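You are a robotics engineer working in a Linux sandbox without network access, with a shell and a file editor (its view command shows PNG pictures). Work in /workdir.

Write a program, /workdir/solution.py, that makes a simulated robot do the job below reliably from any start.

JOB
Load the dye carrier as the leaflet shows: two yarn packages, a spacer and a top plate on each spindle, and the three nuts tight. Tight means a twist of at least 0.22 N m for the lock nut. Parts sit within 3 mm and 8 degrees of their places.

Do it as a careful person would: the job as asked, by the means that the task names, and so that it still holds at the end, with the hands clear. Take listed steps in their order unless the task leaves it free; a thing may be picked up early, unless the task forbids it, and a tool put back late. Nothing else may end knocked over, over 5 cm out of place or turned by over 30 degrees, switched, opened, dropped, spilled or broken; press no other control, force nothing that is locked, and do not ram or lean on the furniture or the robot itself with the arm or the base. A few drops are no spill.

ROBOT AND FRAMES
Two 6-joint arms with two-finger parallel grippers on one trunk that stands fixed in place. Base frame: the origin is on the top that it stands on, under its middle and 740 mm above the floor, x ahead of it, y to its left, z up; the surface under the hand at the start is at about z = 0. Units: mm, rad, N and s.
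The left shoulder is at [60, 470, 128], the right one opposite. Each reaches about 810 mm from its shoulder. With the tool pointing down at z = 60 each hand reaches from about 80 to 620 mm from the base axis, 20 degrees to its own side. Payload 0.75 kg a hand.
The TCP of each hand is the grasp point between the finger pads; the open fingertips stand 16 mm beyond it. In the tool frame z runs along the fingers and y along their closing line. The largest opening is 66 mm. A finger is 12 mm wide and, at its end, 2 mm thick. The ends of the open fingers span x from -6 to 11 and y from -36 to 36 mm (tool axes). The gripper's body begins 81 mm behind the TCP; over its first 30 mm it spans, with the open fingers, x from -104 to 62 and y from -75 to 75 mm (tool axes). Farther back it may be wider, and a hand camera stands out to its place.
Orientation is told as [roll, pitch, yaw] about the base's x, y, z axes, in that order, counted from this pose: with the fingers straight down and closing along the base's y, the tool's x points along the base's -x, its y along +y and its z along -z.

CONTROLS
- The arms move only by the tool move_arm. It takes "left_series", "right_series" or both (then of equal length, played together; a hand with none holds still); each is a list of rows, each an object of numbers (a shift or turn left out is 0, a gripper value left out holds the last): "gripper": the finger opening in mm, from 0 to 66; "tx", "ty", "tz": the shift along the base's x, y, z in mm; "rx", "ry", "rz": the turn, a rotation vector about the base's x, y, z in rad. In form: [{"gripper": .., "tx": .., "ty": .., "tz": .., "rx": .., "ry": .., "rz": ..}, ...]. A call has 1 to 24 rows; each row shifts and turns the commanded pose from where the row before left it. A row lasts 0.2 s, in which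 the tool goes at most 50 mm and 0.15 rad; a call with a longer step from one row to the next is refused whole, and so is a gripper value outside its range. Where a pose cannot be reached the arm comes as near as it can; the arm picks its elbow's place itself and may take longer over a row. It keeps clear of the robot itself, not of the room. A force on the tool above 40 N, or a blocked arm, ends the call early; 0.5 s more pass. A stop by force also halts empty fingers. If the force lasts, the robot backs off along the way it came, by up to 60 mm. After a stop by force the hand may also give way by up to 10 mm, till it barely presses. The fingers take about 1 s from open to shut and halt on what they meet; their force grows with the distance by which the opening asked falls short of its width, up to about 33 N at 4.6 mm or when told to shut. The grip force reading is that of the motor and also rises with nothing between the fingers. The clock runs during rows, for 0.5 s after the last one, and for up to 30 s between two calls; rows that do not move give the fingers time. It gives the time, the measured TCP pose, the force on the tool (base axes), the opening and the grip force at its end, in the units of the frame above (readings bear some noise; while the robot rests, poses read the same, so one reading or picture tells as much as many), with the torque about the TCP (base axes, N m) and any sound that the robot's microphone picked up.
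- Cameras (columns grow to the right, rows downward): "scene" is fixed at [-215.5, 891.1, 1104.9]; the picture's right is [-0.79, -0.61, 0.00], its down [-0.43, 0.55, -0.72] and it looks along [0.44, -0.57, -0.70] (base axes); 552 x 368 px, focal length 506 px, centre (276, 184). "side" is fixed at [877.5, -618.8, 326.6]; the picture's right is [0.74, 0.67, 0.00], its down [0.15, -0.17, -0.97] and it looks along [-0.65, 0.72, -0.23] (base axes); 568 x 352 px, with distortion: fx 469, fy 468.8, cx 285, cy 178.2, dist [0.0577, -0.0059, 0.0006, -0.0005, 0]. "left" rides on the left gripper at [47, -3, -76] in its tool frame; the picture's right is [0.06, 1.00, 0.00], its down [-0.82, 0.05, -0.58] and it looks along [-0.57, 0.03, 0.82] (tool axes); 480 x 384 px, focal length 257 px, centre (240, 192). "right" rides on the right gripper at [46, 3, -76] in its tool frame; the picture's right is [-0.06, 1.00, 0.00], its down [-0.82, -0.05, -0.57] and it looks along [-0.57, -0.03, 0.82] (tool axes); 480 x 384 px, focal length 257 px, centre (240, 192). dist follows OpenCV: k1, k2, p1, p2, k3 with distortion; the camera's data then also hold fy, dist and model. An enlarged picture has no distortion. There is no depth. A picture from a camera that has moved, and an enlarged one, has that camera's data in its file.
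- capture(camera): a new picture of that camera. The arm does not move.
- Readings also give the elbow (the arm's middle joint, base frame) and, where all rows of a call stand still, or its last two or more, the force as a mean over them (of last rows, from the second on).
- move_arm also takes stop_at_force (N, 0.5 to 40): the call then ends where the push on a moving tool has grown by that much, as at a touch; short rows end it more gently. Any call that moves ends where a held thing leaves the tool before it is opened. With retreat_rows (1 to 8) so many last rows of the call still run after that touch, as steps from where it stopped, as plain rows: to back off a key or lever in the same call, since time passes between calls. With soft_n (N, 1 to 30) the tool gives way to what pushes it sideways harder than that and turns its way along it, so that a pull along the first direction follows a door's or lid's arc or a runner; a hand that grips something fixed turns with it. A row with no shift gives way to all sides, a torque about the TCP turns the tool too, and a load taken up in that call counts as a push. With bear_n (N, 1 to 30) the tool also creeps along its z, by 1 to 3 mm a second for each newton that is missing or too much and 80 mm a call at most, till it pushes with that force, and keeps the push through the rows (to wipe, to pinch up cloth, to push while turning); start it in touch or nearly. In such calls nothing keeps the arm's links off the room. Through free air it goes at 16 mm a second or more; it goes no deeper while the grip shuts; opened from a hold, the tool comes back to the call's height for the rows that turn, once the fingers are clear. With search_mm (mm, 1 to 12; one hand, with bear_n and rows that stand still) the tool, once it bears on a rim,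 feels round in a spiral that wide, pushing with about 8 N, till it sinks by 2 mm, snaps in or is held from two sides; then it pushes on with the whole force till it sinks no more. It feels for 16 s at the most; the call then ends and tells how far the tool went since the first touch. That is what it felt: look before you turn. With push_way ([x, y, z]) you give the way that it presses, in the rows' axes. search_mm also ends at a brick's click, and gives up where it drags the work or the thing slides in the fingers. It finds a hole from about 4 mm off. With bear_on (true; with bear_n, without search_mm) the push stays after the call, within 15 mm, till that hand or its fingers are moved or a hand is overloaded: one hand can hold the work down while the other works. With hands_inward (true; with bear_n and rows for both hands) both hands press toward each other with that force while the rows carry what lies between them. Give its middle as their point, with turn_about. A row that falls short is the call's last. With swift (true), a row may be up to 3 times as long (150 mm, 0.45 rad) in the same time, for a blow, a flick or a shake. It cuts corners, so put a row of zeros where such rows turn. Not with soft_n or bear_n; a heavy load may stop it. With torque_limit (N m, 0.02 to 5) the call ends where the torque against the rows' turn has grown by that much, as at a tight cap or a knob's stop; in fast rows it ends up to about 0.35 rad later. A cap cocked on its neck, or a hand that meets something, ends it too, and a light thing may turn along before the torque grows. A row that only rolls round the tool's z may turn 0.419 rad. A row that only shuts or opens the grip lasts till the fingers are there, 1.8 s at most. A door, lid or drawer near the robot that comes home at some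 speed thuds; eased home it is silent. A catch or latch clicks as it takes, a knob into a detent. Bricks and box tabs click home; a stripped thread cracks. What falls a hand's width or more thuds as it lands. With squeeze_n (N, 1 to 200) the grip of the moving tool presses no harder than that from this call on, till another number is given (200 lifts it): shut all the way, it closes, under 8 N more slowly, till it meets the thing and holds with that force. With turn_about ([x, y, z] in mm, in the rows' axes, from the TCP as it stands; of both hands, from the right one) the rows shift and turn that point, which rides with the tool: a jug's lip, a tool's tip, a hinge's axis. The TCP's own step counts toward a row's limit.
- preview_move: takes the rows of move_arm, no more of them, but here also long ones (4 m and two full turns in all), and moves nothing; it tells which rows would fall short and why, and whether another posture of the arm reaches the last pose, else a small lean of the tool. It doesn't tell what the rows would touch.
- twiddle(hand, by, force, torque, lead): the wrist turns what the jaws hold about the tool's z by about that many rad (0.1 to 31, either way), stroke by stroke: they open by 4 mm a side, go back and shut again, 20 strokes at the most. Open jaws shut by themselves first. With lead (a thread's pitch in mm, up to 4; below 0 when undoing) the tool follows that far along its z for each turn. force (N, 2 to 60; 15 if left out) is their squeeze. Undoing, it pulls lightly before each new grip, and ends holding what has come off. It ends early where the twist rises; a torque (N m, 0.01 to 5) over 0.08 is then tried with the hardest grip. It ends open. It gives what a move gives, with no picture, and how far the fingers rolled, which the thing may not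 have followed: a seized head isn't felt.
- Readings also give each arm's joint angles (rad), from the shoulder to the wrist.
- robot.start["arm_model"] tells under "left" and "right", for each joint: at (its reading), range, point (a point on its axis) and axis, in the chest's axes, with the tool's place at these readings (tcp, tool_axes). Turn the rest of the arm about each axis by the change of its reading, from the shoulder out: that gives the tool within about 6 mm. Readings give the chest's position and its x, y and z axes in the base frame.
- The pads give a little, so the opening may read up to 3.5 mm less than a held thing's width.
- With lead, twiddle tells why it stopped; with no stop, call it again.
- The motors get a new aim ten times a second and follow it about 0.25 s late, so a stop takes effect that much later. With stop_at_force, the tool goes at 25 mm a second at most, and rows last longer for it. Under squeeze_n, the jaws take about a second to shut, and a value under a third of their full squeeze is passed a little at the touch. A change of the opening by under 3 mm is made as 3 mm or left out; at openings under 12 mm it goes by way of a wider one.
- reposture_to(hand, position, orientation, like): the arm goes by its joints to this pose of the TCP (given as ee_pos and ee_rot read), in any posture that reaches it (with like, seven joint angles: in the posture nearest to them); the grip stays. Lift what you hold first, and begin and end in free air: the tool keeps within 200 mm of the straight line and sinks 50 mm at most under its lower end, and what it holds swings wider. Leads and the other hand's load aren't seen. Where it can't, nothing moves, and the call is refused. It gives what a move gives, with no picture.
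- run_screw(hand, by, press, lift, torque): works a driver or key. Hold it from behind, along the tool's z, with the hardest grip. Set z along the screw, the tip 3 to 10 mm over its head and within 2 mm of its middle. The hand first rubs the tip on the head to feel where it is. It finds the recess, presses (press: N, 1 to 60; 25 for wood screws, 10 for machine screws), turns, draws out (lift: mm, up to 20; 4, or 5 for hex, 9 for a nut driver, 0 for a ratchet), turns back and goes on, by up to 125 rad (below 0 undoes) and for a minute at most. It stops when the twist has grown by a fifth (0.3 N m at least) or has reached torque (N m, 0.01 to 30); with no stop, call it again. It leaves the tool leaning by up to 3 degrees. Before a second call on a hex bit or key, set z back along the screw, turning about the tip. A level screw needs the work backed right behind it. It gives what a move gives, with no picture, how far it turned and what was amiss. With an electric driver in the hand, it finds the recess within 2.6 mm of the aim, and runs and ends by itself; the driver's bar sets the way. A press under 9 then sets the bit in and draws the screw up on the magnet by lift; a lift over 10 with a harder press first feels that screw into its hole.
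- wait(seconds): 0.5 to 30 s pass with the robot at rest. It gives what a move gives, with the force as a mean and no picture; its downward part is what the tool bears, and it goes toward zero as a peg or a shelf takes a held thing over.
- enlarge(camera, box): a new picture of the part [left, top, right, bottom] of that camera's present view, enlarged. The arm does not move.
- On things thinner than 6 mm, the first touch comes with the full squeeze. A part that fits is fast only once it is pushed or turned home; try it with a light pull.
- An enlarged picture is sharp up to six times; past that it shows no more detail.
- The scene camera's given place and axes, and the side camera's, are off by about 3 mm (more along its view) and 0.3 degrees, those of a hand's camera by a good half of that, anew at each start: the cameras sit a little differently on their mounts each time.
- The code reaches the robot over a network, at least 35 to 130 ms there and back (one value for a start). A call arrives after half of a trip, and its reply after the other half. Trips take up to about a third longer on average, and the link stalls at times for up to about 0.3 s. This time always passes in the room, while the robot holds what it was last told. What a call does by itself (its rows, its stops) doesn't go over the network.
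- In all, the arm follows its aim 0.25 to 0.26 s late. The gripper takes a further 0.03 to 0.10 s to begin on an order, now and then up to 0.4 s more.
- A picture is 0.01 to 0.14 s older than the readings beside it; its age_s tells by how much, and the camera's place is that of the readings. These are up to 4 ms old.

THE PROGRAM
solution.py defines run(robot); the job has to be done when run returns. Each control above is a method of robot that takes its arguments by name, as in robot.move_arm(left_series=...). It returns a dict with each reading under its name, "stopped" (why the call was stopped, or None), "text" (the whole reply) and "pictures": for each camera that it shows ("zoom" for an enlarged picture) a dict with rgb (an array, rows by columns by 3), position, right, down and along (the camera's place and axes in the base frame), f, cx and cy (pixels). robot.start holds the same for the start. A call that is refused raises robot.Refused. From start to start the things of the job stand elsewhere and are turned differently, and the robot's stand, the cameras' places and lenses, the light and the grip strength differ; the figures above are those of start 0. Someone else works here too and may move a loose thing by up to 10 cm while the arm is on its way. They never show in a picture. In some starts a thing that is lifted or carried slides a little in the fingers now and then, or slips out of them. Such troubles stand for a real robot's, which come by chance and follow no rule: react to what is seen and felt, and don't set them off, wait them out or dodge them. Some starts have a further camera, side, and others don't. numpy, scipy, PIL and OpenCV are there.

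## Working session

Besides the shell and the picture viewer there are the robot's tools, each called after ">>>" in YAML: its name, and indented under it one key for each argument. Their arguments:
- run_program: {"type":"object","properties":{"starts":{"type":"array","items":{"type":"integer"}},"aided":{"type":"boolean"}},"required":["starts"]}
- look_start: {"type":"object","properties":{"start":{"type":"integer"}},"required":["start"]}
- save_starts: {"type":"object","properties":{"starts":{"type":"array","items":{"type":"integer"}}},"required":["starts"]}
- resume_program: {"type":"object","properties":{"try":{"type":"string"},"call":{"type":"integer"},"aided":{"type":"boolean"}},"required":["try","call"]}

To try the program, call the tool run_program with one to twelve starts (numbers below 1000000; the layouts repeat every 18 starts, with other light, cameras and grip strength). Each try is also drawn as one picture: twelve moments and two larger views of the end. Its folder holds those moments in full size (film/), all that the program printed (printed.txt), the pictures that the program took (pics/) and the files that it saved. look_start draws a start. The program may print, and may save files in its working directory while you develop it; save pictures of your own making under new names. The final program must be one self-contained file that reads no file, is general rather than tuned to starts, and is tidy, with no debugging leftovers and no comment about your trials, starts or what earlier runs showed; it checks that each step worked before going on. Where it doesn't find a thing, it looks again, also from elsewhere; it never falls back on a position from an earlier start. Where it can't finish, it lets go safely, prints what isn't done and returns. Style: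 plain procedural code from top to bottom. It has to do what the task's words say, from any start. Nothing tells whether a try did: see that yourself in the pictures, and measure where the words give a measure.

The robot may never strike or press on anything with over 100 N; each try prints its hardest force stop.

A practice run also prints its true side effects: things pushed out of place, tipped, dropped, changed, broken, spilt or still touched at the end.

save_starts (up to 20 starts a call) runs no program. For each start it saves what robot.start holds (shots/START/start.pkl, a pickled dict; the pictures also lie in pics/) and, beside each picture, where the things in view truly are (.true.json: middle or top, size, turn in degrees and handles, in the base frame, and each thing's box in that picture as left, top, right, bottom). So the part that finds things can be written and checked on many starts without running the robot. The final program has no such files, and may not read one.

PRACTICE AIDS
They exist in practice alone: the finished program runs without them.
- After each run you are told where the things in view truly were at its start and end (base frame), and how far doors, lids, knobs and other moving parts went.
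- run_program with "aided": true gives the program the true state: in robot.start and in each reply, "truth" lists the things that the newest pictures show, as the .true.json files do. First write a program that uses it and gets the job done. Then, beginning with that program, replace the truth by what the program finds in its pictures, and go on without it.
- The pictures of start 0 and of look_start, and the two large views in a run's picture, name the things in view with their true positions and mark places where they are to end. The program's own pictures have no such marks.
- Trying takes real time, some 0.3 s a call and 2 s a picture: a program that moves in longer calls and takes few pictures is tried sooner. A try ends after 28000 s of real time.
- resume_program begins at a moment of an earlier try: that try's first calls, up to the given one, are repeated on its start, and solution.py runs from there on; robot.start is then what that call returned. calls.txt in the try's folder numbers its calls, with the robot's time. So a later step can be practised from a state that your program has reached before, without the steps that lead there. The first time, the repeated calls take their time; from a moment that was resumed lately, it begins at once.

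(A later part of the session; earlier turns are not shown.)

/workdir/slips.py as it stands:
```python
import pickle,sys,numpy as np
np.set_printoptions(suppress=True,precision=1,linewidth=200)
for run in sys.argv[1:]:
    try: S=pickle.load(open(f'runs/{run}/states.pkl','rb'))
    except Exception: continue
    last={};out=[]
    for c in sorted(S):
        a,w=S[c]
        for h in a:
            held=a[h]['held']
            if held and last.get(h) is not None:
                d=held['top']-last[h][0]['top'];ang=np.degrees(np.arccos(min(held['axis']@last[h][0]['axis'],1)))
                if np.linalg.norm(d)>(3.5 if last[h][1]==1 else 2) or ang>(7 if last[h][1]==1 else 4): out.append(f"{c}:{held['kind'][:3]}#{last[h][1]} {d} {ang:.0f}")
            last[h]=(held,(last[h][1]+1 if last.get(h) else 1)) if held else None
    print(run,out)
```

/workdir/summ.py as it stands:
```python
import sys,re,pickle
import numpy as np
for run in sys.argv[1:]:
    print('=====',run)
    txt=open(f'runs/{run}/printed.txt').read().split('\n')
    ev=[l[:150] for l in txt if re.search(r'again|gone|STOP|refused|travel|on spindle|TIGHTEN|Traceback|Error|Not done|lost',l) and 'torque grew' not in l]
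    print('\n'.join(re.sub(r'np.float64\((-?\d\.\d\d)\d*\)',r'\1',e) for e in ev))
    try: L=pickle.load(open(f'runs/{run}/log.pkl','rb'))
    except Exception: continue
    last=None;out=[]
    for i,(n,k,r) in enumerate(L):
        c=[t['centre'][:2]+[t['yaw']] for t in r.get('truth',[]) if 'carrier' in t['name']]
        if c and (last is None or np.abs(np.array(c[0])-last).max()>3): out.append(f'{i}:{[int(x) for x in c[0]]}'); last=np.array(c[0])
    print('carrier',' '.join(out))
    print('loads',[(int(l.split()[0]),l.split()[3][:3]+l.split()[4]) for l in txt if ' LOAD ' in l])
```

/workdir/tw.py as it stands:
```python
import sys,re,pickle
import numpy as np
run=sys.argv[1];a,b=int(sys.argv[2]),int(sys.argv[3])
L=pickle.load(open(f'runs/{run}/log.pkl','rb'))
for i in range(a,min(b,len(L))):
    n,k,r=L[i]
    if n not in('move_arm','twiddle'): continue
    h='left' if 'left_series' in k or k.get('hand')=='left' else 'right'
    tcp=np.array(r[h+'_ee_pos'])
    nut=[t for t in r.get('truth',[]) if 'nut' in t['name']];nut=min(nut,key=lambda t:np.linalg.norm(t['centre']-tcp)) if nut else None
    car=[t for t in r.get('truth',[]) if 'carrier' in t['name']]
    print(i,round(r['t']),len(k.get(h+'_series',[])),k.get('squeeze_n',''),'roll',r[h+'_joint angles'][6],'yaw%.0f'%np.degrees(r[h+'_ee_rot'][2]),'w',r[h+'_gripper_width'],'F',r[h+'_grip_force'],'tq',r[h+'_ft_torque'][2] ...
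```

>>> run_program:
  starts: [63,67,61,56]
  aided: true

```text
start 63: the program ran to its end; ended at 1619 s after 833 calls; force stops 0; side effects: none; picture: runs/023_start63/film.png
truly, at the start (base frame, mm): dye carrier middle [409.0, 0.0, 90.0], turned -81.0 degrees; cotton package middle [480.0, 367.0, 35.0], turned 42.0 degrees; spacer middle [385.0, -180.0, 10.0], turned -90.0 degrees; polyester package middle [268.0, 365.0, 28.0], turned -58.0 degrees; top plate middle [467.0, -180.0, 12.0], turned -90.0 degrees; cotton package middle [323.0, 271.0, 35.0], turned -88.0 degrees; spacer middle [385.0, -260.0, 10.0], turned -90.0 degrees; polyester package middle [443.0, 276.0, 27.0], turned -88.0 degrees; top plate middle [467.0, -260.0, 12.0], turned -90.0 degrees; cotton package middle [446.0, 193.0, 35.0], turned -88.0 degrees; spacer middle [354.0, -359.0, 10.0], turned -28.0 degrees; polyester package middle [387.0, 380.0, 28.0], turned -165.0 degrees; top plate middle [467.0, -340.0, 12.0], turned -90.0 degrees; lock nut middle [306.0, -157.0, 13.0], turned 62.0 degrees; lock nut middle [324.0, -238.0, 13.0], turned -138.0 degrees; lock nut middle [197.0, -300.0, 8.0], turned 29.0 degrees
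truly, at the end (base frame, mm): dye carrier middle [412.0, 4.0, 90.0], turned -82.0 degrees; cotton package middle [376.0, 50.0, 62.0], turned -27.0 degrees; spacer middle [469.0, 12.0, 97.0], turned -109.0 degrees; polyester package middle [390.0, -49.0, 124.0], turned 102.0 degrees; top plate middle [469.0, 12.0, 153.0], turned -113.0 degrees; cotton package middle [391.0, -49.0, 62.0], turned 108.0 degrees; spacer middle [391.0, -49.0, 97.0], turned 28.0 degrees; polyester package middle [376.0, 50.0, 124.0], turned -149.0 degrees; top plate middle [377.0, 50.0, 153.0], turned 66.0 degrees; cotton package middle [469.0, 12.0, 62.0], turned -66.0 degrees; spacer middle [376.0, 51.0, 97.0], turned 151.0 degrees; polyester package middle [470.0, 13.0, 124.0], turned -159.0 degrees; top plate middle [390.0, -49.0, 153.0], turned 59.0 degrees; lock nut middle [376.0, 50.0, 167.0], turned 46.0 degrees; lock nut middle [390.0, -49.0, 167.0], turned 128.0 degrees; lock nut middle [470.0, 13.0, 167.0], turned -151.0 degrees
 [-0. -0.  1.] 0.46 1.00
805 1554   offset [ 0.37  1.74 -1.  ] [('dye ', [412.0, 4.0, 90.0], -82.0), ('lock', [376.0, 50.0, 167.0], 46.0), ('lock', [391.0, -50.0, 171.0], -166.0), ('lock', [470.0, 12.0, 167.0], -151.0)]
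806 1561   stroke 0.01 [-3.15  0.27 -1.32] 0.04 [-1.  -1.7  5.6] 28.50
807 1570   stroke -2.89 [-0.2   0.05 -2.3 ] 0.06 [5.2 7.1 7.9] 28.50
808 1574   stroke 2.89 [-0.63 -0.07 -0.33] -0.01 [4.1 6.8 3.3] 42.50
810 1575   carrier [-0.18  0.21  0.  ] 0.12 0.48
810 1575   fit nut [391.34 -49.93 177.71] [-0.  0.  1.] 0.46 1.00
810 1575   offset [-0.61 -0.24  0.44] [('dye ', [412.0, 4.0, 90.0], -82.0), ('lock', [376.0, 50.0, 167.0], 46.0), ('lock', [391.0, -50.0, 169.0], -137.0), ('lock', [470.0, 12.0, 167.0], -151.0)]
811 1583   stroke 0.01 [-3.42  0.82 -0.07] 0.05 [1.5 2.2 8.7] 28.50
812 1588   stroke -2.89 [ 0.17 -0.56 -0.64] 0.03 [2.9 2.6 3.9] 28.50
813 1592   stroke 2.88 [-1.42  0.54  1.43] 0.03 [-0.1 -0.3 -0.3] 42.50
815 1594   carrier [ 0.28 -0.06  0.  ] -0.04 0.49
815 1594   fit nut [391.37 -49.99 176.24] [-0. -0.  1.] 0.45 1.00
815 1594   offset [-1.3   0.72  2.9 ] [('dye ', [412.0, 4.0, 90.0], -82.0), ('lock', [376.0, 50.0, 167.0], 46.0), ('lock', [391.0, -50.0, 168.0], -103.0), ('lock', [470.0, 12.0, 167.0], -151.0)]
816 1602   stroke 0.03 [-5.09 -1.61  5.54] 0.35 [ -8.7 -10.9   6.1] 26.30
817 1604   stroke 0.42 [-0.07  0.24  7.68] -0.01 [-3.9 -6.  -2.4] 42.20
819 1605   carrier [0.49 0.11 0.  ] -0.67 0.47
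819 1605   fit nut [391.37 -49.35 174.82] [0. 0. 1.] 0.52 0.82
819 1605   offset [-0.31  0.5   8.58] [('dye ', [412.0, 4.0, 90.0], -82.0), ('lock', [376.0, 50.0, 167.0], 46.0), ('lock', [390.0, -49.0, 167.0], 130.0), ('lock', [470.0, 13.0, 167.0], -151.0)]
821 1610   offset [-0.32  0.92 -2.38] [('dye ', [412.0, 4.0, 90.0], -82.0), ('lock', [376.0, 50.0, 167.0], 46.0), ('lock', [390.0, -49.0, 167.0], 130.0), ('lock', [470.0, 13.0, 167.0], -151.0)]
827 1614   twists [0.15 0.24 0.29 0.34 0.42] [ 3.4  2.8 -0.3] 28.50 [-0.05 -0.25 -2.36]
827 1614   pulled tight
The carrier is loaded. The nuts are tight at 0.40, 0.38 and 0.42 N m.
.
.
.
.
.
.
.
.
.
.
.
.
.
.
.
.
.
.
.
.
.
.
.
.
.
.
.
.
.
.
.
.
.
.
.
.

cpu 414.725371224 t 1619.3 calls 831 [{'cotton': 91, 'spacer': 101, 'polyester': 145, 'plate': 159, 'nut': np.float64(174.07019944851453)}, {'cotton': 91, 'spacer': 101, 'polyester': 145, 'plate': 159, 'nut': np.float64(174.3196676612041)}, {'cotton': 91, 'spacer': 101, 'polyester': 145, 'plate': 159, 'nut': np.float64(174.81689544080317)}]

start 67: the program ran to its end; ended at 1567 s after 893 calls; force stops 0; side effects: none; picture: runs/023_start67/film.png
truly, at the start (base frame, mm): dye carrier middle [366.0, 61.0, 90.0], turned -88.0 degrees; cotton package middle [336.0, 404.0, 36.0], turned 55.0 degrees; spacer middle [335.0, -130.0, 10.0], turned -90.0 degrees; polyester package middle [231.0, 399.0, 28.0], turned 175.0 degrees; top plate middle [417.0, -130.0, 12.0], turned -90.0 degrees; cotton package middle [127.0, 304.0, 30.0], turned -157.0 degrees; spacer middle [335.0, -210.0, 10.0], turned -90.0 degrees; polyester package middle [356.0, 302.0, 27.0], turned -64.0 degrees; top plate middle [417.0, -210.0, 12.0], turned -90.0 degrees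; cotton package middle [395.0, 217.0, 35.0], turned -90.0 degrees; spacer middle [335.0, -290.0, 10.0], turned -90.0 degrees; polyester package middle [240.0, 219.0, 27.0], turned -177.0 degrees; top plate middle [417.0, -290.0, 12.0], turned -90.0 degrees; lock nut middle [235.0, -99.0, 13.0], turned -29.0 degrees; lock nut middle [241.0, -174.0, 13.0], turned -22.0 degrees; lock nut middle [119.0, -321.0, 8.0], turned 89.0 degrees
truly, at the end (base frame, mm): dye carrier middle [366.0, 66.0, 90.0], turned -87.0 degrees; cotton package middle [424.0, 69.0, 62.0], turned 46.0 degrees; spacer middle [424.0, 69.0, 97.0], turned -126.0 degrees; polyester package middle [339.0, 15.0, 124.0], turned -29.0 degrees; top plate middle [423.0, 69.0, 153.0], turned -48.0 degrees; cotton package middle [339.0, 15.0, 62.0], turned 35.0 degrees; spacer middle [335.0, 115.0, 97.0], turned 67.0 degrees; polyester package middle [424.0, 69.0, 124.0], turned -50.0 degrees; top plate middle [339.0, 15.0, 153.0], turned 47.0 degrees; cotton package middle [335.0, 115.0, 62.0], turned -75.0 degrees; spacer middle [339.0, 15.0, 97.0], turned 79.0 degrees; polyester package middle [334.0, 115.0, 124.0], turned -144.0 degrees; top plate middle [335.0, 115.0, 153.0], turned 77.0 degrees; lock nut middle [340.0, 15.0, 167.0], turned -147.0 degrees; lock nut middle [424.0, 69.0, 167.0], turned -175.0 degrees; lock nut middle [335.0, 115.0, 167.0], turned -94.0 degrees
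), ('lock', [341.0, 15.0, 169.0], 14.0), ('lock', [425.0, 71.0, 167.0], -174.0), ('lock', [334.0, 115.0, 167.0], -93.0)]
863 1513   offset [ 0.66 -1.   -0.86] [('dye ', [367.0, 67.0, 90.0], -86.0), ('lock', [341.0, 15.0, 169.0], 14.0), ('lock', [425.0, 71.0, 167.0], -174.0), ('lock', [334.0, 115.0, 167.0], -93.0)]
864 1520   stroke 0.01 [0.66 1.04 0.17] 0.06 [-0.1 -1.8  0.7] 28.90
865 1525   stroke -2.89 [ 1.13 -0.18 -1.17] 0.06 [-0.1 -1.9 -0.1] 28.90
866 1529   stroke 2.89 [-0.48  1.38  5.08] -0.02 [ 1.5 -2.4  1.5] 42.10
868 1530   carrier [-0.68 -0.07  0.  ] -0.35 0.55
868 1530   fit nut [339.31  16.79 175.62] [-0. -0.  1.] 0.51 0.78
868 1530   offset [-0.83  2.73  6.49] [('dye ', [366.0, 67.0, 90.0], -87.0), ('lock', [340.0, 15.0, 168.0], 41.0), ('lock', [424.0, 70.0, 167.0], -174.0), ('lock', [334.0, 115.0, 167.0], -93.0)]
870 1535   offset [ 0.48 -0.18 -0.64] [('dye ', [366.0, 67.0, 90.0], -87.0), ('lock', [340.0, 15.0, 168.0], 41.0), ('lock', [424.0, 70.0, 167.0], -174.0), ('lock', [334.0, 115.0, 167.0], -93.0)]
871 1541   stroke 0.02 [ 1.3  -0.55 -1.08] 0.11 [ 2.2 -6.6 -0.4] 28.50
872 1546 STOP left stopped in row 14 (left hand): the held thing left the tool; the commanded pose is now the measured one []
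873 1546   stroke -1.69 [-22.68   1.78  -1.3 ] -0.04 [ 0.8 -0.9  0.3] 0.00
874 1549   stroke 0.42 [-1.18  0.37  5.37] 0.00 [ 1.9 -1.7 -0.1] 41.70
876 1550   carrier [ 0.06 -1.02  0.  ] -0.69 0.56
876 1550   fit nut [338.74  16.27 175.57] [-0. -0.  1.] 0.43 1.00
876 1550   offset [-1.11 -0.54  5.42] [('dye ', [366.0, 66.0, 90.0], -87.0), ('lock', [340.0, 15.0, 167.0], -145.0), ('lock', [424.0, 69.0, 167.0], -175.0), ('lock', [335.0, 115.0, 167.0], -93.0)]
878 1555   offset [ 0.53 -0.34  0.75] [('dye ', [366.0, 66.0, 90.0], -87.0), ('lock', [340.0, 15.0, 167.0], -145.0), ('lock', [424.0, 69.0, 167.0], -175.0), ('lock', [335.0, 115.0, 167.0], -93.0)]
887 1563   twists [0.2  0.16 0.11 0.14 0.21 0.21 0.3  0.36] [-0.2 -3.5  0.8] 28.90 [-1.03 -0.17 -0.22]
887 1563   pulled tight
The carrier is loaded. The nuts are tight at 0.28, 0.38 and 0.36 N m.
.
.
.
.
.
.
.
.
.
.
.
.
.
.
.
.
.
.
.
.
.
.
.
.
.
.
.
.
.
.
.
.
.
.
.
.

cpu 349.717968666 t 1567.4 calls 891 [{'cotton': 91, 'spacer': 101, 'polyester': 145, 'plate': 159, 'nut': np.float64(175.01481929117156)}, {'cotton': 91, 'spacer': 101, 'polyester': 145, 'plate': 159, 'nut': np.float64(175.73420838360403)}, {'cotton': 91, 'spacer': 101, 'polyester': 145, 'plate': 159, 'nut': np.float64(175.5749219675751)}]

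start 61: the program ran to its end; ended at 1643 s after 830 calls; force stops 0; side effects: none; picture: runs/023_start61/film.png
truly, at the start (base frame, mm): dye carrier middle [353.0, -46.0, 90.0], turned 173.0 degrees; cotton package middle [445.0, 283.0, 35.0], turned -90.0 degrees; spacer middle [385.0, -230.0, 10.0], turned -90.0 degrees; polyester package middle [208.0, 264.0, 22.0], turned 82.0 degrees; top plate middle [467.0, -230.0, 12.0], turned -90.0 degrees; cotton package middle [347.0, 225.0, 35.0], turned -139.0 degrees; spacer middle [385.0, -310.0, 10.0], turned -90.0 degrees; polyester package middle [445.0, 200.0, 27.0], turned -90.0 degrees; top plate middle [467.0, -310.0, 12.0], turned -90.0 degrees; cotton package middle [445.0, 117.0, 35.0], turned -90.0 degrees; spacer middle [385.0, -390.0, 10.0], turned -90.0 degrees; polyester package middle [281.0, 121.0, 28.0], turned 79.0 degrees; top plate middle [467.0, -390.0, 12.0], turned -90.0 degrees; lock nut middle [321.0, -201.0, 13.0], turned -33.0 degrees; lock nut middle [304.0, -275.0, 13.0], turned 152.0 degrees; lock nut middle [192.0, -370.0, 8.0], turned 105.0 degrees
truly, at the end (base frame, mm): dye carrier middle [356.0, -65.0, 90.0], turned 159.0 degrees; cotton package middle [334.0, -119.0, 62.0], turned 152.0 degrees; spacer middle [413.0, -56.0, 97.0], turned -105.0 degrees; polyester package middle [319.0, -20.0, 124.0], turned -78.0 degrees; top plate middle [413.0, -57.0, 153.0], turned -60.0 degrees; cotton package middle [319.0, -20.0, 62.0], turned 152.0 degrees; spacer middle [319.0, -20.0, 97.0], turned -35.0 degrees; polyester package middle [413.0, -56.0, 124.0], turned -153.0 degrees; top plate middle [320.0, -21.0, 153.0], turned -35.0 degrees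; cotton package middle [414.0, -56.0, 62.0], turned -114.0 degrees; spacer middle [335.0, -119.0, 97.0], turned 43.0 degrees; polyester package middle [334.0, -120.0, 124.0], turned 119.0 degrees; top plate middle [334.0, -120.0, 153.0], turned 21.0 degrees; lock nut middle [335.0, -120.0, 167.0], turned -117.0 degrees; lock nut middle [319.0, -20.0, 167.0], turned -79.0 degrees; lock nut middle [413.0, -56.0, 167.0], turned -100.0 degrees
90 1591   carrier [-0.1  -2.22  0.  ] -0.14 0.37
790 1591   fit nut [ 334.1  -124.77  175.27] [-0. -0.  1.] 0.41 1.00
790 1591   offset [-1.2   3.19  1.81] [('dye ', [356.0, -65.0, 90.0], 159.0), ('lock', [335.0, -120.0, 168.0], -9.0), ('lock', [319.0, -20.0, 167.0], -79.0), ('lock', [413.0, -56.0, 167.0], -100.0)]
791 1602 STOP right stopped in row 16 (right hand): the torque grew by the amount asked; the commanded pose is now the measured one []
792 1603   stroke 0.96 [-0.27  1.89  0.88] -0.02 [ 1.   3.2 -1.3] 28.60
793 1604   stroke 0.44 [ 0.03 -1.27  0.28] 0.00 [1.3 1.6 0.8] 41.50
795 1605   carrier [ 2.23 -0.48  0.  ] -1.60 0.46
795 1605   fit nut [ 334.97 -124.54  174.79] [-0.  0.  1.] 0.44 0.79
795 1605   offset [-0.67 -1.02  0.76] [('dye ', [356.0, -65.0, 90.0], 159.0), ('lock', [335.0, -120.0, 167.0], -106.0), ('lock', [319.0, -20.0, 167.0], -79.0), ('lock', [413.0, -56.0, 167.0], -100.0)]
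804 1616   twists [0.34 0.32 0.17 0.25 0.24 0.27 0.26 0.35] [-1.8 -4.3  6.5] 28.20 [-3.84 -0.79  1.3 ]
805 1617   stroke 0.14 [-2.24 -1.86  1.3 ] -0.02 [-3.6 -4.9 -1.7] 42.20
807 1618   carrier [-0.17 -0.15  0.  ] 0.02 0.50
807 1618   fit nut [ 334.59 -125.05  175.63] [0. 0. 1.] 0.49 0.98
807 1618   offset [-1.51 -2.15  1.06] [('dye ', [356.0, -65.0, 90.0], 159.0), ('lock', [335.0, -120.0, 167.0], -112.0), ('lock', [319.0, -20.0, 167.0], -79.0), ('lock', [413.0, -56.0, 167.0], -100.0)]
816 1628   twists [0.24 0.25 0.23 0.26 0.32 0.36 0.34 0.32] [ 0.9 -1.3  1. ] 28.60 [-0.91 -0.58  0.8 ]
817 1630   stroke -0.14 [-1.49 -0.43  1.39] -0.00 [-0.8 -1.  -1.1] 41.50
819 1631   carrier [-0.14 -0.03  0.  ] -0.08 0.49
819 1631   fit nut [ 334.47 -124.87  175.6 ] [0. 0. 1.] 0.43 1.00
819 1631   offset [-1.34 -0.28  1.42] [('dye ', [356.0, -65.0, 90.0], 159.0), ('lock', [335.0, -120.0, 167.0], -115.0), ('lock', [319.0, -20.0, 167.0], -79.0), ('lock', [413.0, -56.0, 167.0], -100.0)]
826 1639   twists [0.27 0.18 0.25 0.31 0.29 0.36] [-6.5 -9.4 -0.7] 28.20 [-3.34 -0.79  1.71]
826 1639   pulled tight
The carrier is loaded. The nuts are tight at 0.37, 0.39 and 0.36 N m.
.
.
.
.
.
.
.
.
.
.
.
.
.
.
.
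.
.
.
.
.
.
.
.
.
.
.
.
.
.
.
.
.
.
.
.
.

cpu 437.285853142 t 1643.2 calls 830 [{'cotton': 91, 'spacer': 101, 'polyester': 145, 'plate': 159, 'nut': np.float64(174.90971004475398)}, {'cotton': 91, 'spacer': 101, 'polyester': 145, 'plate': 159, 'nut': np.float64(175.14968009344946)}, {'cotton': 91, 'spacer': 101, 'polyester': 145, 'plate': 159, 'nut': np.float64(175.59674124703398)}]

start 56: the program ran to its end; ended at 1276 s after 703 calls; force stops 0; side effects: none; picture: runs/023_start56/film.png
truly, at the start (base frame, mm): dye carrier middle [302.0, 82.0, 90.0], turned -91.0 degrees; cotton package middle [424.0, 458.0, 36.0], turned -140.0 degrees; spacer middle [345.0, -80.0, 10.0], turned -92.0 degrees; polyester package middle [269.0, 451.0, 27.0], turned -93.0 degrees; top plate middle [427.0, -83.0, 12.0], turned -92.0 degrees; cotton package middle [214.0, 355.0, 36.0], turned 153.0 degrees; spacer middle [342.0, -160.0, 10.0], turned -92.0 degrees; polyester package middle [383.0, 360.0, 27.0], turned -93.0 degrees; top plate middle [424.0, -163.0, 12.0], turned -92.0 degrees; cotton package middle [413.0, 280.0, 35.0], turned -96.0 degrees; spacer middle [320.0, -221.0, 10.0], turned -93.0 degrees; polyester package middle [230.0, 269.0, 28.0], turned -172.0 degrees; top plate middle [422.0, -243.0, 12.0], turned -92.0 degrees; lock nut middle [204.0, -58.0, 10.0], turned -9.0 degrees; lock nut middle [227.0, -145.0, 13.0], turned 13.0 degrees; lock nut middle [240.0, -199.0, 13.0], turned -91.0 degrees
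truly, at the end (base frame, mm): dye carrier middle [296.0, 77.0, 90.0], turned -95.0 degrees; cotton package middle [354.0, 71.0, 62.0], turned -165.0 degrees; spacer middle [271.0, 130.0, 97.0], turned -117.0 degrees; polyester package middle [271.0, 129.0, 124.0], turned 41.0 degrees; top plate middle [353.0, 71.0, 153.0], turned -60.0 degrees; cotton package middle [263.0, 29.0, 62.0], turned 37.0 degrees; spacer middle [262.0, 30.0, 97.0], turned 89.0 degrees; polyester package middle [353.0, 71.0, 124.0], turned -102.0 degrees; top plate middle [263.0, 29.0, 153.0], turned 45.0 degrees; cotton package middle [271.0, 129.0, 62.0], turned -152.0 degrees; spacer middle [353.0, 71.0, 97.0], turned 83.0 degrees; polyester package middle [262.0, 29.0, 124.0], turned -8.0 degrees; top plate middle [271.0, 129.0, 153.0], turned 73.0 degrees; lock nut middle [262.0, 29.0, 167.0], turned -68.0 degrees; lock nut middle [271.0, 129.0, 167.0], turned -103.0 degrees; lock nut middle [353.0, 71.0, 167.0], turned 129.0 degrees
.80
671 1230   stroke 2.88 [-1.04 -1.    2.17] 0.01 [ 2.  -2.8  2.1] 41.90
673 1231   carrier [0.17 0.14 0.  ] -0.00 0.52
673 1231   fit nut [273.23  35.47 174.98] [-0.  0.  1.] 0.46 0.81
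673 1231   offset [-1.04 -0.8   3.7 ] [('dye ', [302.0, 83.0, 90.0], -91.0), ('lock', [272.0, 33.0, 168.0], 127.0), ('lock', [274.0, 134.0, 167.0], -99.0), ('lock', [360.0, 81.0, 167.0], 133.0)]
674 1240   stroke 0.01 [-1.55  0.39  2.36] 0.10 [-4.3  7.8  0.1] 28.50
675 1244 STOP left stopped in row 17 (left hand): the held thing left the tool; the commanded pose is now the measured one []
676 1245   stroke -2.00 [-10.95   1.42   1.63] -0.03 [-2.   4.6 -3. ] 0.00
677 1248   stroke 0.41 [-3.53  3.33 -0.37] -0.01 [-1.3  2.3 -0.2] 41.90
679 1249   carrier [-6.38 -6.06  0.  ] -4.19 0.48
679 1249   fit nut [263.6   31.17 174.11] [ 0. -0.  1.] 0.35 1.00
679 1249   offset [ 1.86 -6.12  0.59] [('dye ', [296.0, 77.0, 90.0], -95.0), ('lock', [262.0, 29.0, 167.0], -67.0), ('lock', [271.0, 129.0, 167.0], -103.0), ('lock', [353.0, 71.0, 167.0], 129.0)]
681 1254   offset [ 0.75  0.35 -0.36] [('dye ', [296.0, 77.0, 90.0], -95.0), ('lock', [262.0, 29.0, 167.0], -67.0), ('lock', [271.0, 129.0, 167.0], -103.0), ('lock', [353.0, 71.0, 167.0], 129.0)]
690 1261   twists [0.25 0.24 0.23 0.18 0.11 0.17 0.23 0.34] [ 3.2 -3.7 -0.6] 28.50 [-0.18  0.28 -0.21]
691 1263   stroke 0.14 [-2.79 -0.38 -0.24] -0.01 [-1.8  4.4 -1.4] 42.50
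693 1264   carrier [ 0.12 -0.19  0.  ] 0.01 0.53
693 1264   fit nut [263.59  30.9  174.23] [ 0. -0.  1.] 0.42 1.00
693 1264   offset [-3.17  0.58 -0.37] [('dye ', [296.0, 77.0, 90.0], -95.0), ('lock', [262.0, 29.0, 167.0], -68.0), ('lock', [271.0, 129.0, 167.0], -103.0), ('lock', [353.0, 71.0, 167.0], 129.0)]
695 1269   offset [ 0.26 -0.79  2.52] [('dye ', [296.0, 77.0, 90.0], -95.0), ('lock', [262.0, 29.0, 167.0], -68.0), ('lock', [271.0, 129.0, 167.0], -103.0), ('lock', [353.0, 71.0, 167.0], 129.0)]
698 1272   twists [0.31 0.37] [ 2.1 -6.1  0.5] 28.80 [-0.36  0.26  1.99]
698 1272   pulled tight
The carrier is loaded. The nuts are tight at 0.42, 0.41 and 0.37 N m.
.
.
.
.
.
.
.
.
.
.
.
.
.
.
.
.
.
.
.
.
.
.
.
.
.
.
.
.
.
.
.
.
.
.
.
.

cpu 314.81775183 t 1276.0 calls 702 [{'cotton': 91, 'spacer': 101, 'polyester': 145, 'plate': 159, 'nut': np.float64(174.80664093823833)}, {'cotton': 91, 'spacer': 101, 'polyester': 145, 'plate': 159, 'nut': np.float64(175.03839711141282)}, {'cotton': 91, 'spacer': 101, 'polyester': 145, 'plate': 159, 'nut': np.float64(174.23061358042702)}]
```

```bash
cd /workdir; export PYTHONPATH=$PYTHONPATH:/workdir OMP_NUM_THREADS=1 OPENBLAS_NUM_THREADS=1; R="023_start63 023_start67 023_start61 023_start56"; python3 summ.py $R | cut -c1-330 | sed "s/the commanded pose.*//"; python3 slips.py $R; for r in $R; do echo $r; grep -E "twists|pulled" runs/$r/printed.txt | cut -c1-75; done
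```

```text
===== 023_start63
185 283 refused right [ 0.59  0.11  1.21 -0.42  2.16 -0.93] [0.94 0.29 1.24 0.19 1.07 2.77]
213 330 refused right [ 0.84  0.24  1.75 -0.51  1.34 -1.13] [ 0.82 -0.02  1.62  0.17  0.93  2.8 ]
359 553 refused right [ 0.67  0.57  0.49 -0.57  2.17 -1.28] [0.96 0.24 1.26 0.14 1.07 2.82]
492 754 TIGHTEN {'hand': 'left', 'index': 0, 'tilt': 0.41, 'heading': 5.41, 'span': np.float64(0.68
492 754 travel right 2 33.51
646 1184 TIGHTEN {'hand': 'left', 'index': 1, 'tilt': np.float64(0.0), 'heading': np.float64(0.0), 'span': 2.9}
716 1391 STOP left stopped in row 16 (left hand): the held thing left the tool; 
752 1430 TIGHTEN {'hand': 'right', 'index': 2, 'tilt': 0.02, 'heading': 0.87, 'span': 2.9}
carrier 0:[409, 0, -81] 716:[412, 4, -82]
loads [(42, 'cot0'), (75, 'cot1'), (106, 'cot2'), (139, 'spa0'), (171, 'spa1'), (200, 'spa2'), (228, 'pol0'), (257, 'pol1'), (285, 'pol2'), (315, 'pla0'), (345, 'pla1'), (374, 'pla2'), (401, 'nut0'), (431, 'nut1'), (460, 'nut2')]
===== 023_start67
105 153 STOP left None ["left hand out of reach, approached as far as the arm can: row 4 (row 4: the arm would meet the robot's body; short by 4.0 mm 
108 156 STOP left None ["left hand out of reach, approached as far as the arm can: row 3 (row 3: the arm would meet the robot's body; short by 4.0 mm 
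111 159 STOP left None ["left hand out of reach, approached as far as the arm can: row 2 (row 2: the arm would meet the robot's body; short by 6.0 mm 
114 162  pick again
125 176 refused left [-1.14 -0.17  2.15 -0.04  1.67 -0.04] [-1.14  0.07  1.44  0.2   1.1   2.81]
253 374 STOP left None ["left hand out of reach, approached as far as the arm can: row 3 (row 3: the arm would meet the robot's body; short by 4.0 mm 
256 377  pick again
332 476 STOP left None ["left hand out of reach, approached as far as the arm can: row 3 (row 3: the arm would meet the robot's body; short by 3.0 mm 
335 480  pick again
404 580 refused right [ 0.75  0.47  1.44 -0.56  1.69 -0.8 ] [1.08 0.36 0.82 0.09 1.22 2.9 ]
499 720 refused right [0.96 0.57 0.56 0.07 1.36 2.93] [ 1.07  0.32  1.2  -0.25  0.93 -2.85]
534 771 again [364.89  61.87   0.  ] 0.04 0.54
615 894 TIGHTEN {'hand': 'left', 'index': 0, 'tilt': 0.10, 'heading': 5.41, 'span': np.float64(1.2
761 1236 TIGHTEN {'hand': 'left', 'index': 1, 'tilt': np.float64(0.0), 'heading': np.float64(0.0), 'span': 2.9}
822 1393 TIGHTEN {'hand': 'left', 'index': 2, 'tilt': 0.02, 'heading': 5.23, 'span': 2.9}
872 1546 STOP left stopped in row 14 (left hand): the held thing left the tool; 
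carrier 0:[366, 61, -88] 682:[368, 65, -85]
loads [(42, 'cot0'), (70, 'cot1'), (98, 'cot2'), (114, 'cot2'), (143, 'spa0'), (179, 'spa1'), (210, 'spa2'), (245, 'pol0'), (256, 'pol0'), (293, 'pol1'), (325, 'pol2'), (335, 'pol2'), (364, 'pla0'), (391, 'pla1'), (429, 'pla2'), (471, 'nut0'), (552, 'nut1'), (579, 'nut2')]
===== 023_start61
286 448 refused left [-0.73 -0.01  1.45 -0.62  1.45 -2.1 ] [-1.25  0.42  1.07  0.39  1.04  2.55]
434 666 travel right 3 32.84
444 684  pick gone
481 720 again [352.47 -50.93   0.  ] 0.39 0.53
537 830 TIGHTEN {'hand': 'right', 'index': 0, 'tilt': 0.17, 'heading': 0.87, 'span': np.float64(1
649 1200 TIGHTEN {'hand': 'right', 'index': 1, 'tilt': np.float64(0.0), 'heading': np.float64(0.0), 'span': 2.9}
729 1394 TIGHTEN {'hand': 'right', 'index': 2, 'tilt': np.float64(0.0), 'heading': np.float64(0.0), 'span': 2.9}
carrier 0:[353, -46, 173] 589:[356, -50, 170] 619:[359, -53, 166] 689:[355, -54, 168] 708:[351, -54, 169] 757:[352, -58, 166] 779:[355, -63, 161]
loads [(42, 'cot0'), (69, 'cot1'), (97, 'cot2'), (127, 'spa0'), (156, 'spa1'), (184, 'spa2'), (214, 'pol0'), (241, 'pol1'), (273, 'pol2'), (308, 'pla0'), (341, 'pla1'), (371, 'pla2'), (398, 'nut0'), (434, 'nut1'), (481, 'nut1'), (510, 'nut2')]
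===== 023_start56
134 211 refused right [ 0.9   0.48  1.44 -0.27  1.85 -0.39] [0.97 0.29 1.24 0.23 0.99 2.79]
278 428 travel left 3 30.68
337 520 refused right [ 0.77  0.58  1.23 -0.47  1.81 -0.79] [1.16 0.38 0.77 0.13 1.32 2.93]
484 738 again [302.21  84.6    0.  ] -0.01 0.50
501 783 TIGHTEN {'hand': 'left', 'index': 0, 'tilt': np.float64(0.0), 'heading': np.float64(0.0), 'span': 2.9}
579 964 TIGHTEN {'hand': 'left', 'index': 1, 'tilt': np.float64(0.0), 'heading': np.float64(0.0), 'span': 2.9}
633 1107 TIGHTEN {'hand': 'left', 'index': 2, 'tilt': np.float64(0.0), 'heading': np.float64(0.0), 'span': 2.9}
675 1244 STOP left stopped in row 17 (left hand): the held thing left the tool; 
carrier 0:[302, 82, -91] 675:[297, 78, -97]
loads [(42, 'cot0'), (67, 'cot1'), (92, 'cot2'), (121, 'spa0'), (152, 'spa1'), (185, 'spa2'), (215, 'pol0'), (241, 'pol1'), (266, 'pol2'), (297, 'pla0'), (324, 'pla1'), (356, 'pla2'), (386, 'nut0'), (419, 'nut1'), (449, 'nut2')]
023_start63 ['195:spa#2 [1.9 1.4 1. ] 3', '223:spa#2 [1.8 1.7 0.9] 2', '369:pla#2 [1.7 1.3 2. ] 1', '396:pla#2 [1.6 1.5 2. ] 1', '427:nut#2 [0.2 1.1 4.2] 1', '456:nut#2 [-1.3 -0.6  1.6] 3', '488:nut#2 [ 1.1 -1.6 -0.7] 6']
023_start67 ['424:pla#2 [-1.9 -0.9  2.6] 1', '547:nut#12 [-1.8 -0.4  3. ] 4', '596:nut#1 [ 0.5 -1.1 -0.7] 11']
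023_start61 ['209:spa#2 [-2.  -1.2 -0.7] 2', '430:nut#2 [-3.5  1.4  0.8] 0', '497:nut#1 [ 1.2 -0.  -3.8] 1', '506:nut#2 [-3.5 -0.7  0.3] 0', '527:nut#1 [ 3.  -1.  -1.7] 2']
023_start56 ['351:pla#2 [-0.5 -1.9  0.3] 1', '381:pla#2 [-0.7 -1.9 -0.1] 1', '414:nut#2 [-2.4 -0.1  0.1] 0', '445:nut#2 [-1.5 -1.   1. ] 1', '497:nut#9 [-0.5  1.  -0.8] 9']
023_start63
634 1172   twists [0.18 0.08 0.11 0.16 0.15 0.21 0.15 0.26] [ 5.2 -2.7 10. 
644 1181   twists [0.23 0.25 0.28 0.23 0.29 0.4 ] [-3.9  4.5 -0.6] 28.70 [0
644 1181   pulled tight
700 1337   twists [ 0.01 -0.    0.05  0.05  0.05  0.06  0.06  0.07] [-6.8  
700 1337   pulled loose
731 1407   twists [0.22 0.29 0.35 0.26 0.31 0.24 0.23 0.07] [ -9.9  10.5 -1
745 1421   twists [0.21 0.16 0.14 0.15 0.12 0.22 0.28 0.33] [ 0.2 -0.5 -0.8
750 1428   twists [0.38] [-2.9  0.   0.3] 28.30 [-0.07  0.12 -1.99]
750 1428   pulled tight
769 1464   pulled loose
802 1551   twists [0.06 0.01 0.03 0.08 0.09 0.07 0.05 0.1 ] [-3.4 -5.2 -5.4
802 1551   pulled loose
827 1614   twists [0.15 0.24 0.29 0.34 0.42] [ 3.4  2.8 -0.3] 28.50 [-0.05 
827 1614   pulled tight
023_start67
733 1209   twists [0.2  0.17 0.2  0.19 0.15 0.14 0.1  0.15] [-0.7  2.   0.4
745 1219   twists [0.15 0.24 0.25 0.24 0.28 0.26 0.2  0.21] [-6.3  8.1  0.4
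759 1234   twists [0.24 0.16 0.18 0.1  0.16 0.19 0.17 0.21] [-6.7  6.6 -8.8
759 1234   pulled tight
781 1281   pulled loose
820 1390   twists [0.17 0.21 0.25 0.24 0.35 0.38] [-2.6  3.   5.3] 28.90 [-
820 1390   pulled tight
887 1563   twists [0.2  0.16 0.11 0.14 0.21 0.21 0.3  0.36] [-0.2 -3.5  0.8
887 1563   pulled tight
023_start61
638 1188   twists [0.11 0.18 0.16 0.18 0.17 0.16 0.26 0.26] [1.1 1.1 5.8] 2
647 1197   twists [0.24 0.28 0.34 0.34 0.37] [-4.  -7.2  0. ] 28.70 [ 1.09 
647 1197   pulled tight
676 1271   pulled loose
720 1381   twists [0.19 0.18 0.28 0.29 0.3  0.36 0.35 0.29] [ 0.3 -4.3 -0.1
727 1391   twists [0.39] [ 0.4 -0.3 11.1] 28.70 [-0.71  1.14 -0.81]
727 1391   pulled tight
775 1535   twists [0.04 0.05 0.08 0.05 0.08 0.06 0.06 0.06] [3.9 2.3 1. ] 2
775 1535   pulled loose
804 1616   twists [0.34 0.32 0.17 0.25 0.24 0.27 0.26 0.35] [-1.8 -4.3  6.5
816 1628   twists [0.24 0.25 0.23 0.26 0.32 0.36 0.34 0.32] [ 0.9 -1.3  1. 
826 1639   twists [0.27 0.18 0.25 0.31 0.29 0.36] [-6.5 -9.4 -0.7] 28.20 [-
826 1639   pulled tight
023_start56
524 841   pulled loose
561 938   twists [0.07 0.02 0.07 0.04 0.03 0.08 0.05 0.08] [0.5 0.  7.9] 28
561 938   pulled loose
577 962   twists [0.16 0.23 0.27 0.32 0.34 0.42] [-0.7  1.2  4.7] 28.50 [-0
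577 962   pulled tight
631 1104   twists [0.13 0.23 0.28 0.32 0.41] [-2.8  2.3  8.9] 28.50 [ 0.16 
631 1104   pulled tight
690 1261   twists [0.25 0.24 0.23 0.18 0.11 0.17 0.23 0.34] [ 3.2 -3.7 -0.6
698 1272   twists [0.31 0.37] [ 2.1 -6.1  0.5] 28.80 [-0.36  0.26  1.99]
698 1272   pulled tight
```

```bash
cd /workdir; awk '$1>=481 && $1<=552' runs/023_start67/printed.txt | cut -c1-125; echo; awk '$1>=459 && $1<=501' runs/023_start56/printed.txt | cut -c1-125
```

```text
481 694   width 28.50
484 697   fit nut [ 239.18 -172.16  105.87] [0.01 0.02 1.  ] 0.56 1.00
484 697  pick done
484 697  release 1.29 1.15 184
488 703   fit nut [397.75   8.49 227.78] [0.   0.02 1.  ] 0.59 0.98
488 703   carrier [ 0.4  -0.56  0.  ] -0.05 0.53
489 708   creep [  0.19   5.35 -13.19  -0.78   5.    -1.6 ] [0.76 1.15 1.5 ]
491 709   fit nut [425.39  66.83 204.38] [-0.01 -0.02  1.  ] 0.63 0.99
491 709   tip [-0.98  1.04 -1.62] 0.62 0.42
491 709   miss [1.93 0.81 9.38] 1.14
492 711   creep [-0.17  1.66 -4.5   0.96 -0.44  1.48] [0.43 0.66 0.9 ]
494 712   fit nut [424.78  66.48 204.77] [-0. -0.  1.] 0.63 1.00
494 712   tip [ 0.8  -0.44 -1.85] 0.58 0.49
494 712   miss [0.35 0.72 9.77] 0.25
495 715   entry [-0.09  1.84  7.78] [3.6 6.8 4.5]
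497 716   fit nut [424.43  67.54 191.32] [-0.01 -0.02  1.  ] 0.59 1.00
498 717  release 2.26 0.80 184
499 720 refused right [0.96 0.57 0.56 0.07 1.36 2.93] [ 1.07  0.32  1.2  -0.25  0.93 -2.85]
504 736   fit nut [380.92  23.67 228.14] [-0.    0.01  1.  ] 0.58 0.96
504 736   carrier [-0.22 -0.09  0.  ] -0.01 0.55
505 741   creep [-2.07 -1.39  3.26  5.83 -1.23 -9.02] [ 0.08 -0.51 -0.48]
507 742   fit nut [424.55  64.69 202.08] [ 0.01 -0.01  1.  ] 0.65 0.97
507 742   tip [ 0.88 -0.33 -0.58] 0.54 0.68
507 742   miss [-0.62 -0.6   7.08] 0.49
508 744   creep [-3.08  3.6  -6.12  4.16  2.4  -3.51] [ 1.45 -0.16 -0.14]
510 745   fit nut [425.92  65.42 204.76] [ 0. -0.  1.] 0.64 0.95
510 745   tip [ 0.36  0.18 -2.01] 0.58 0.53
510 745   miss [ 0.42 -0.11  9.76] 0.25
511 748   entry [-1.43  0.67  6.47] [ 6.6 10.9  3.1]
513 749   fit nut [424.31  65.82 191.33] [-0.02 -0.    1.  ] 0.57 0.97
534 771 again [364.89  61.87   0.  ] 0.04 0.54
535 790  release 11.84 1.32 184
538 794   fit nut [408.09   9.99 221.23] [-0.   -0.05  1.  ] 0.58 1.00
538 794   carrier [0.38 2.23 0.  ] -0.47 0.51
539 798   creep [ 1.98 -1.12 15.52 -4.85 -8.85  2.96] [-0.33 -0.03 -4.76]
541 799   fit nut [422.37  66.54 198.19] [ 0.01 -0.02  1.  ] 0.62 1.00
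541 799   tip [ 0.1   0.05 -2.12] 0.58 0.61
541 799   miss [-1.08  0.5   3.19] 0.98
542 802   creep [-3.41 -1.01  9.63  4.41 -9.76 -2.37] [ 1.68 -0.3  -1.94]
544 804   fit nut [424.96  65.88 201.46] [-0.  0.  1.] 0.62 1.00
544 804   tip [ 1.26 -1.05 -1.82] 0.57 0.68
544 804   miss [0.37 0.66 6.46] 0.02
545 806   entry [ 0.46 -0.11  3.08] [7.3 9.3 1.8]
547 807   fit nut [425.31  65.75 187.49] [-0.03  0.06  1.  ] 0.57 1.00
547 807   entry [ 1.24 -0.41  2.53]
548 808   low [-0.14 -0.18  1.7 ] [6.1 9.5 1.6] 28.50
552 811   carrier [-0.04 -0.11  0.  ] -0.07 0.51
552 811   fit nut [424.76  65.54 183.81] [-0.02  0.03  1.  ] 0.63 0.99
552 811 LOAD nut 1 10.92 right [ 116.45 -318.08   16.14] 36.00 4.19

459 712   width 28.80
462 715   fit nut [199.94 -54.12 103.24] [-0.23 -0.14  0.96] 0.52 1.00
462 715  pick done
462 715  release 0.70 1.35 184
465 718   fit nut [258.43 -24.58 242.31] [-0.02  0.11  0.99] 0.59 0.30
484 738 again [302.21  84.6    0.  ] -0.01 0.50
485 763  release 0.70 1.35 184
488 767   fit nut [261.47 -19.08 227.98] [0.03 0.13 0.99] 0.58 0.95
488 767   carrier [0.37 1.45 0.  ] -0.30 0.55
489 771   creep [ 1.33 -1.61 14.11  0.51 -9.39 -8.51] [-1.08 -1.3  -3.96]
491 772   fit nut [272.14  34.52 200.58] [-0.01  0.02  1.  ] 0.55 0.99
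491 772   tip [ 0.23  1.56 -2.27] 0.59 0.47
491 772   miss [-0.88 -3.45  5.58] 1.15
492 775   creep [-2.38  3.11  0.68  2.92 -2.26 -0.21] [ 1.18  0.02 -1.59]
494 776   fit nut [274.21  37.38 203.04] [ 0. -0.  1.] 0.56 0.96
494 776   tip [ 0.17 -0.25 -1.08] 0.39 0.36
494 776   miss [ 0.81 -0.09  8.04] 0.10
495 778   entry [ 1.43 -0.3   1.99] [-0.4  0.3  2.5]
497 779   fit nut [274.27  38.07 182.67] [-0.01 -0.08  1.  ] 0.59 0.99
497 779   entry [ 1.06  1.75 -2.29]
501 783   carrier [ 0.11 -1.05  0.  ] -0.04 0.51
501 783   fit nut [273.82  38.33 178.65] [ 0.01 -0.09  1.  ] 0.66 0.97
501 783 TIGHTEN {'hand': 'left', 'index': 0, 'tilt': np.float64(0.0), 'heading': np.float64(0.0), 'span': 2.9}
```

```bash
cd /workdir; export PYTHONPATH=$PYTHONPATH:/workdir; python3 tw.py 023_start67 712 761 | cut -c1-150
```

```text
712 1179 24  roll -1.388 yaw-122 w 28.5 F 24.5 tq 0.08 nut (168.0, -98.0, 175.0) car -84.0 
713 1180 2  roll -1.457 yaw-125 w 28.5 F 24.1 tq 0.09 nut (168.0, -101.0, 175.0) car -84.0 
714 1186 24  roll 1.21 yaw16 w 41.7 F 0.0 tq -0.06 nut (168.0, -101.0, 175.0) car -84.0 
715 1187 2  roll 1.286 yaw19 w 41.7 F 0.1 tq -0.04 nut (168.0, -101.0, 175.0) car -84.0 
718 1194 24  roll 0.042 yaw-45 w 28.5 F 24.1 tq -0.21 nut (167.0, -164.0, 175.0) car -84.0 stopped in row 13 (left hand): the torque grew by 
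720 1196 5  roll 0.354 yaw-29 w 41.7 F 0.0 tq -0.02 nut (167.0, -164.0, 175.0) car -84.0 
723 1200 2  roll 0.339 yaw-29 w 41.7 F 0.1 tq 0.02 nut (167.0, -164.0, 175.0) car -84.0 
724 1202 5  roll 0.346 yaw-28 w 41.7 F 0.0 tq 0.0 nut (167.0, -164.0, 175.0) car -84.0 
725 1203 1  roll 0.349 yaw-28 w 28.9 F 24.5 tq -0.07 nut (167.0, -164.0, 175.0) car -84.0 
726 1203 1  roll 0.326 yaw-30 w 28.9 F 23.7 tq 0.2 nut (167.0, -164.0, 175.0) car -84.0 
727 1204 1  roll 0.291 yaw-32 w 28.9 F 23.8 tq 0.17 nut (167.0, -165.0, 175.0) car -84.0 
728 1205 1  roll 0.26 yaw-33 w 28.9 F 23.9 tq 0.2 nut (167.0, -165.0, 175.0) car -84.0 
729 1206 1  roll 0.225 yaw-35 w 28.9 F 24.4 tq 0.19 nut (167.0, -166.0, 175.0) car -84.0 
730 1206 1  roll 0.185 yaw-37 w 28.9 F 23.9 tq 0.15 nut (167.0, -166.0, 175.0) car -84.0 
731 1207 1  roll 0.148 yaw-39 w 28.9 F 24.0 tq 0.14 nut (167.0, -166.0, 175.0) car -84.0 
732 1208 1  roll 0.106 yaw-42 w 28.9 F 24.1 tq 0.1 nut (167.0, -166.0, 175.0) car -84.0 
733 1209 1  roll 0.072 yaw-43 w 28.9 F 23.9 tq 0.16 nut (167.0, -166.0, 175.0) car -84.0 
734 1210 3  roll 0.051 yaw-45 w 41.7 F 0.1 tq -0.01 nut (167.0, -167.0, 175.0) car -84.0 
737 1213 1  roll 0.051 yaw-45 w 28.5 F 23.8 tq -0.03 nut (167.0, -167.0, 175.0) car -84.0 
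738 1214 1  roll 0.033 yaw-46 w 28.5 F 24.0 tq 0.15 nut (167.0, -167.0, 175.0) car -84.0 
739 1215 1  roll -0.005 yaw-48 w 28.5 F 24.4 tq 0.24 nut (167.0, -167.0, 175.0) car -84.0 
740 1216 1  roll -0.038 yaw-50 w 28.5 F 24.2 tq 0.25 nut (167.0, -168.0, 175.0) car -84.0 
741 1216 1  roll -0.077 yaw-52 w 28.5 F 23.9 tq 0.24 nut (167.0, -168.0, 175.0) car -84.0 
742 1217 1  roll -0.11 yaw-54 w 28.5 F 23.9 tq 0.28 nut (167.0, -169.0, 175.0) car -84.0 
743 1218 1  roll -0.15 yaw-56 w 28.5 F 23.6 tq 0.27 nut (167.0, -170.0, 175.0) car -84.0 
744 1218 1  roll -0.187 yaw-58 w 28.5 F 23.9 tq 0.2 nut (167.0, -170.0, 175.0) car -84.0 
745 1219 1  roll -0.225 yaw-60 w 28.9 F 23.4 tq 0.22 nut (167.0, -171.0, 175.0) car -84.0 
746 1221 3  roll -0.239 yaw-61 w 41.7 F 0.1 tq 0.0 nut (167.0, -171.0, 175.0) car -84.0 
749 1224 2  roll -0.243 yaw-61 w 41.7 F 0.1 tq 0.01 nut (167.0, -171.0, 175.0) car -84.0 
750 1226 4  roll -0.243 yaw-61 w 41.7 F 0.1 tq 0.01 nut (167.0, -171.0, 175.0) car -84.0 
751 1227 1  roll -0.246 yaw-61 w 28.9 F 23.9 tq -0.01 nut (167.0, -171.0, 175.0) car -84.0 
752 1228 1  roll -0.267 yaw-62 w 28.9 F 23.6 tq 0.24 nut (167.0, -171.0, 175.0) car -84.0 
753 1229 1  roll -0.305 yaw-64 w 28.9 F 23.5 tq 0.16 nut (167.0, -171.0, 175.0) car -84.0 
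754 1230 1  roll -0.342 yaw-66 w 28.5 F 24.3 tq 0.19 nut (167.0, -171.0, 175.0) car -84.0 
755 1230 1  roll -0.386 yaw-69 w 28.9 F 24.0 tq 0.1 nut (167.0, -171.0, 175.0) car -84.0 
756 1231 1  roll -0.414 yaw-70 w 28.5 F 24.0 tq 0.17 nut (167.0, -171.0, 175.0) car -84.0 
757 1232 1  roll -0.449 yaw-72 w 28.5 F 23.9 tq 0.19 nut (167.0, -171.0, 175.0) car -84.0 
758 1233 1  roll -0.485 yaw-74 w 28.5 F 24.1 tq 0.18 nut (167.0, -171.0, 175.0) car -84.0 
759 1234 1  roll -0.522 yaw-76 w 28.9 F 24.4 tq 0.22 nut (167.0, -172.0, 175.0) car -84.0 
760 1234 1  roll -0.536 yaw-77 w 41.7 F 0.0 tq 0.03 nut (167.0, -172.0, 175.0) car -84.0 
```

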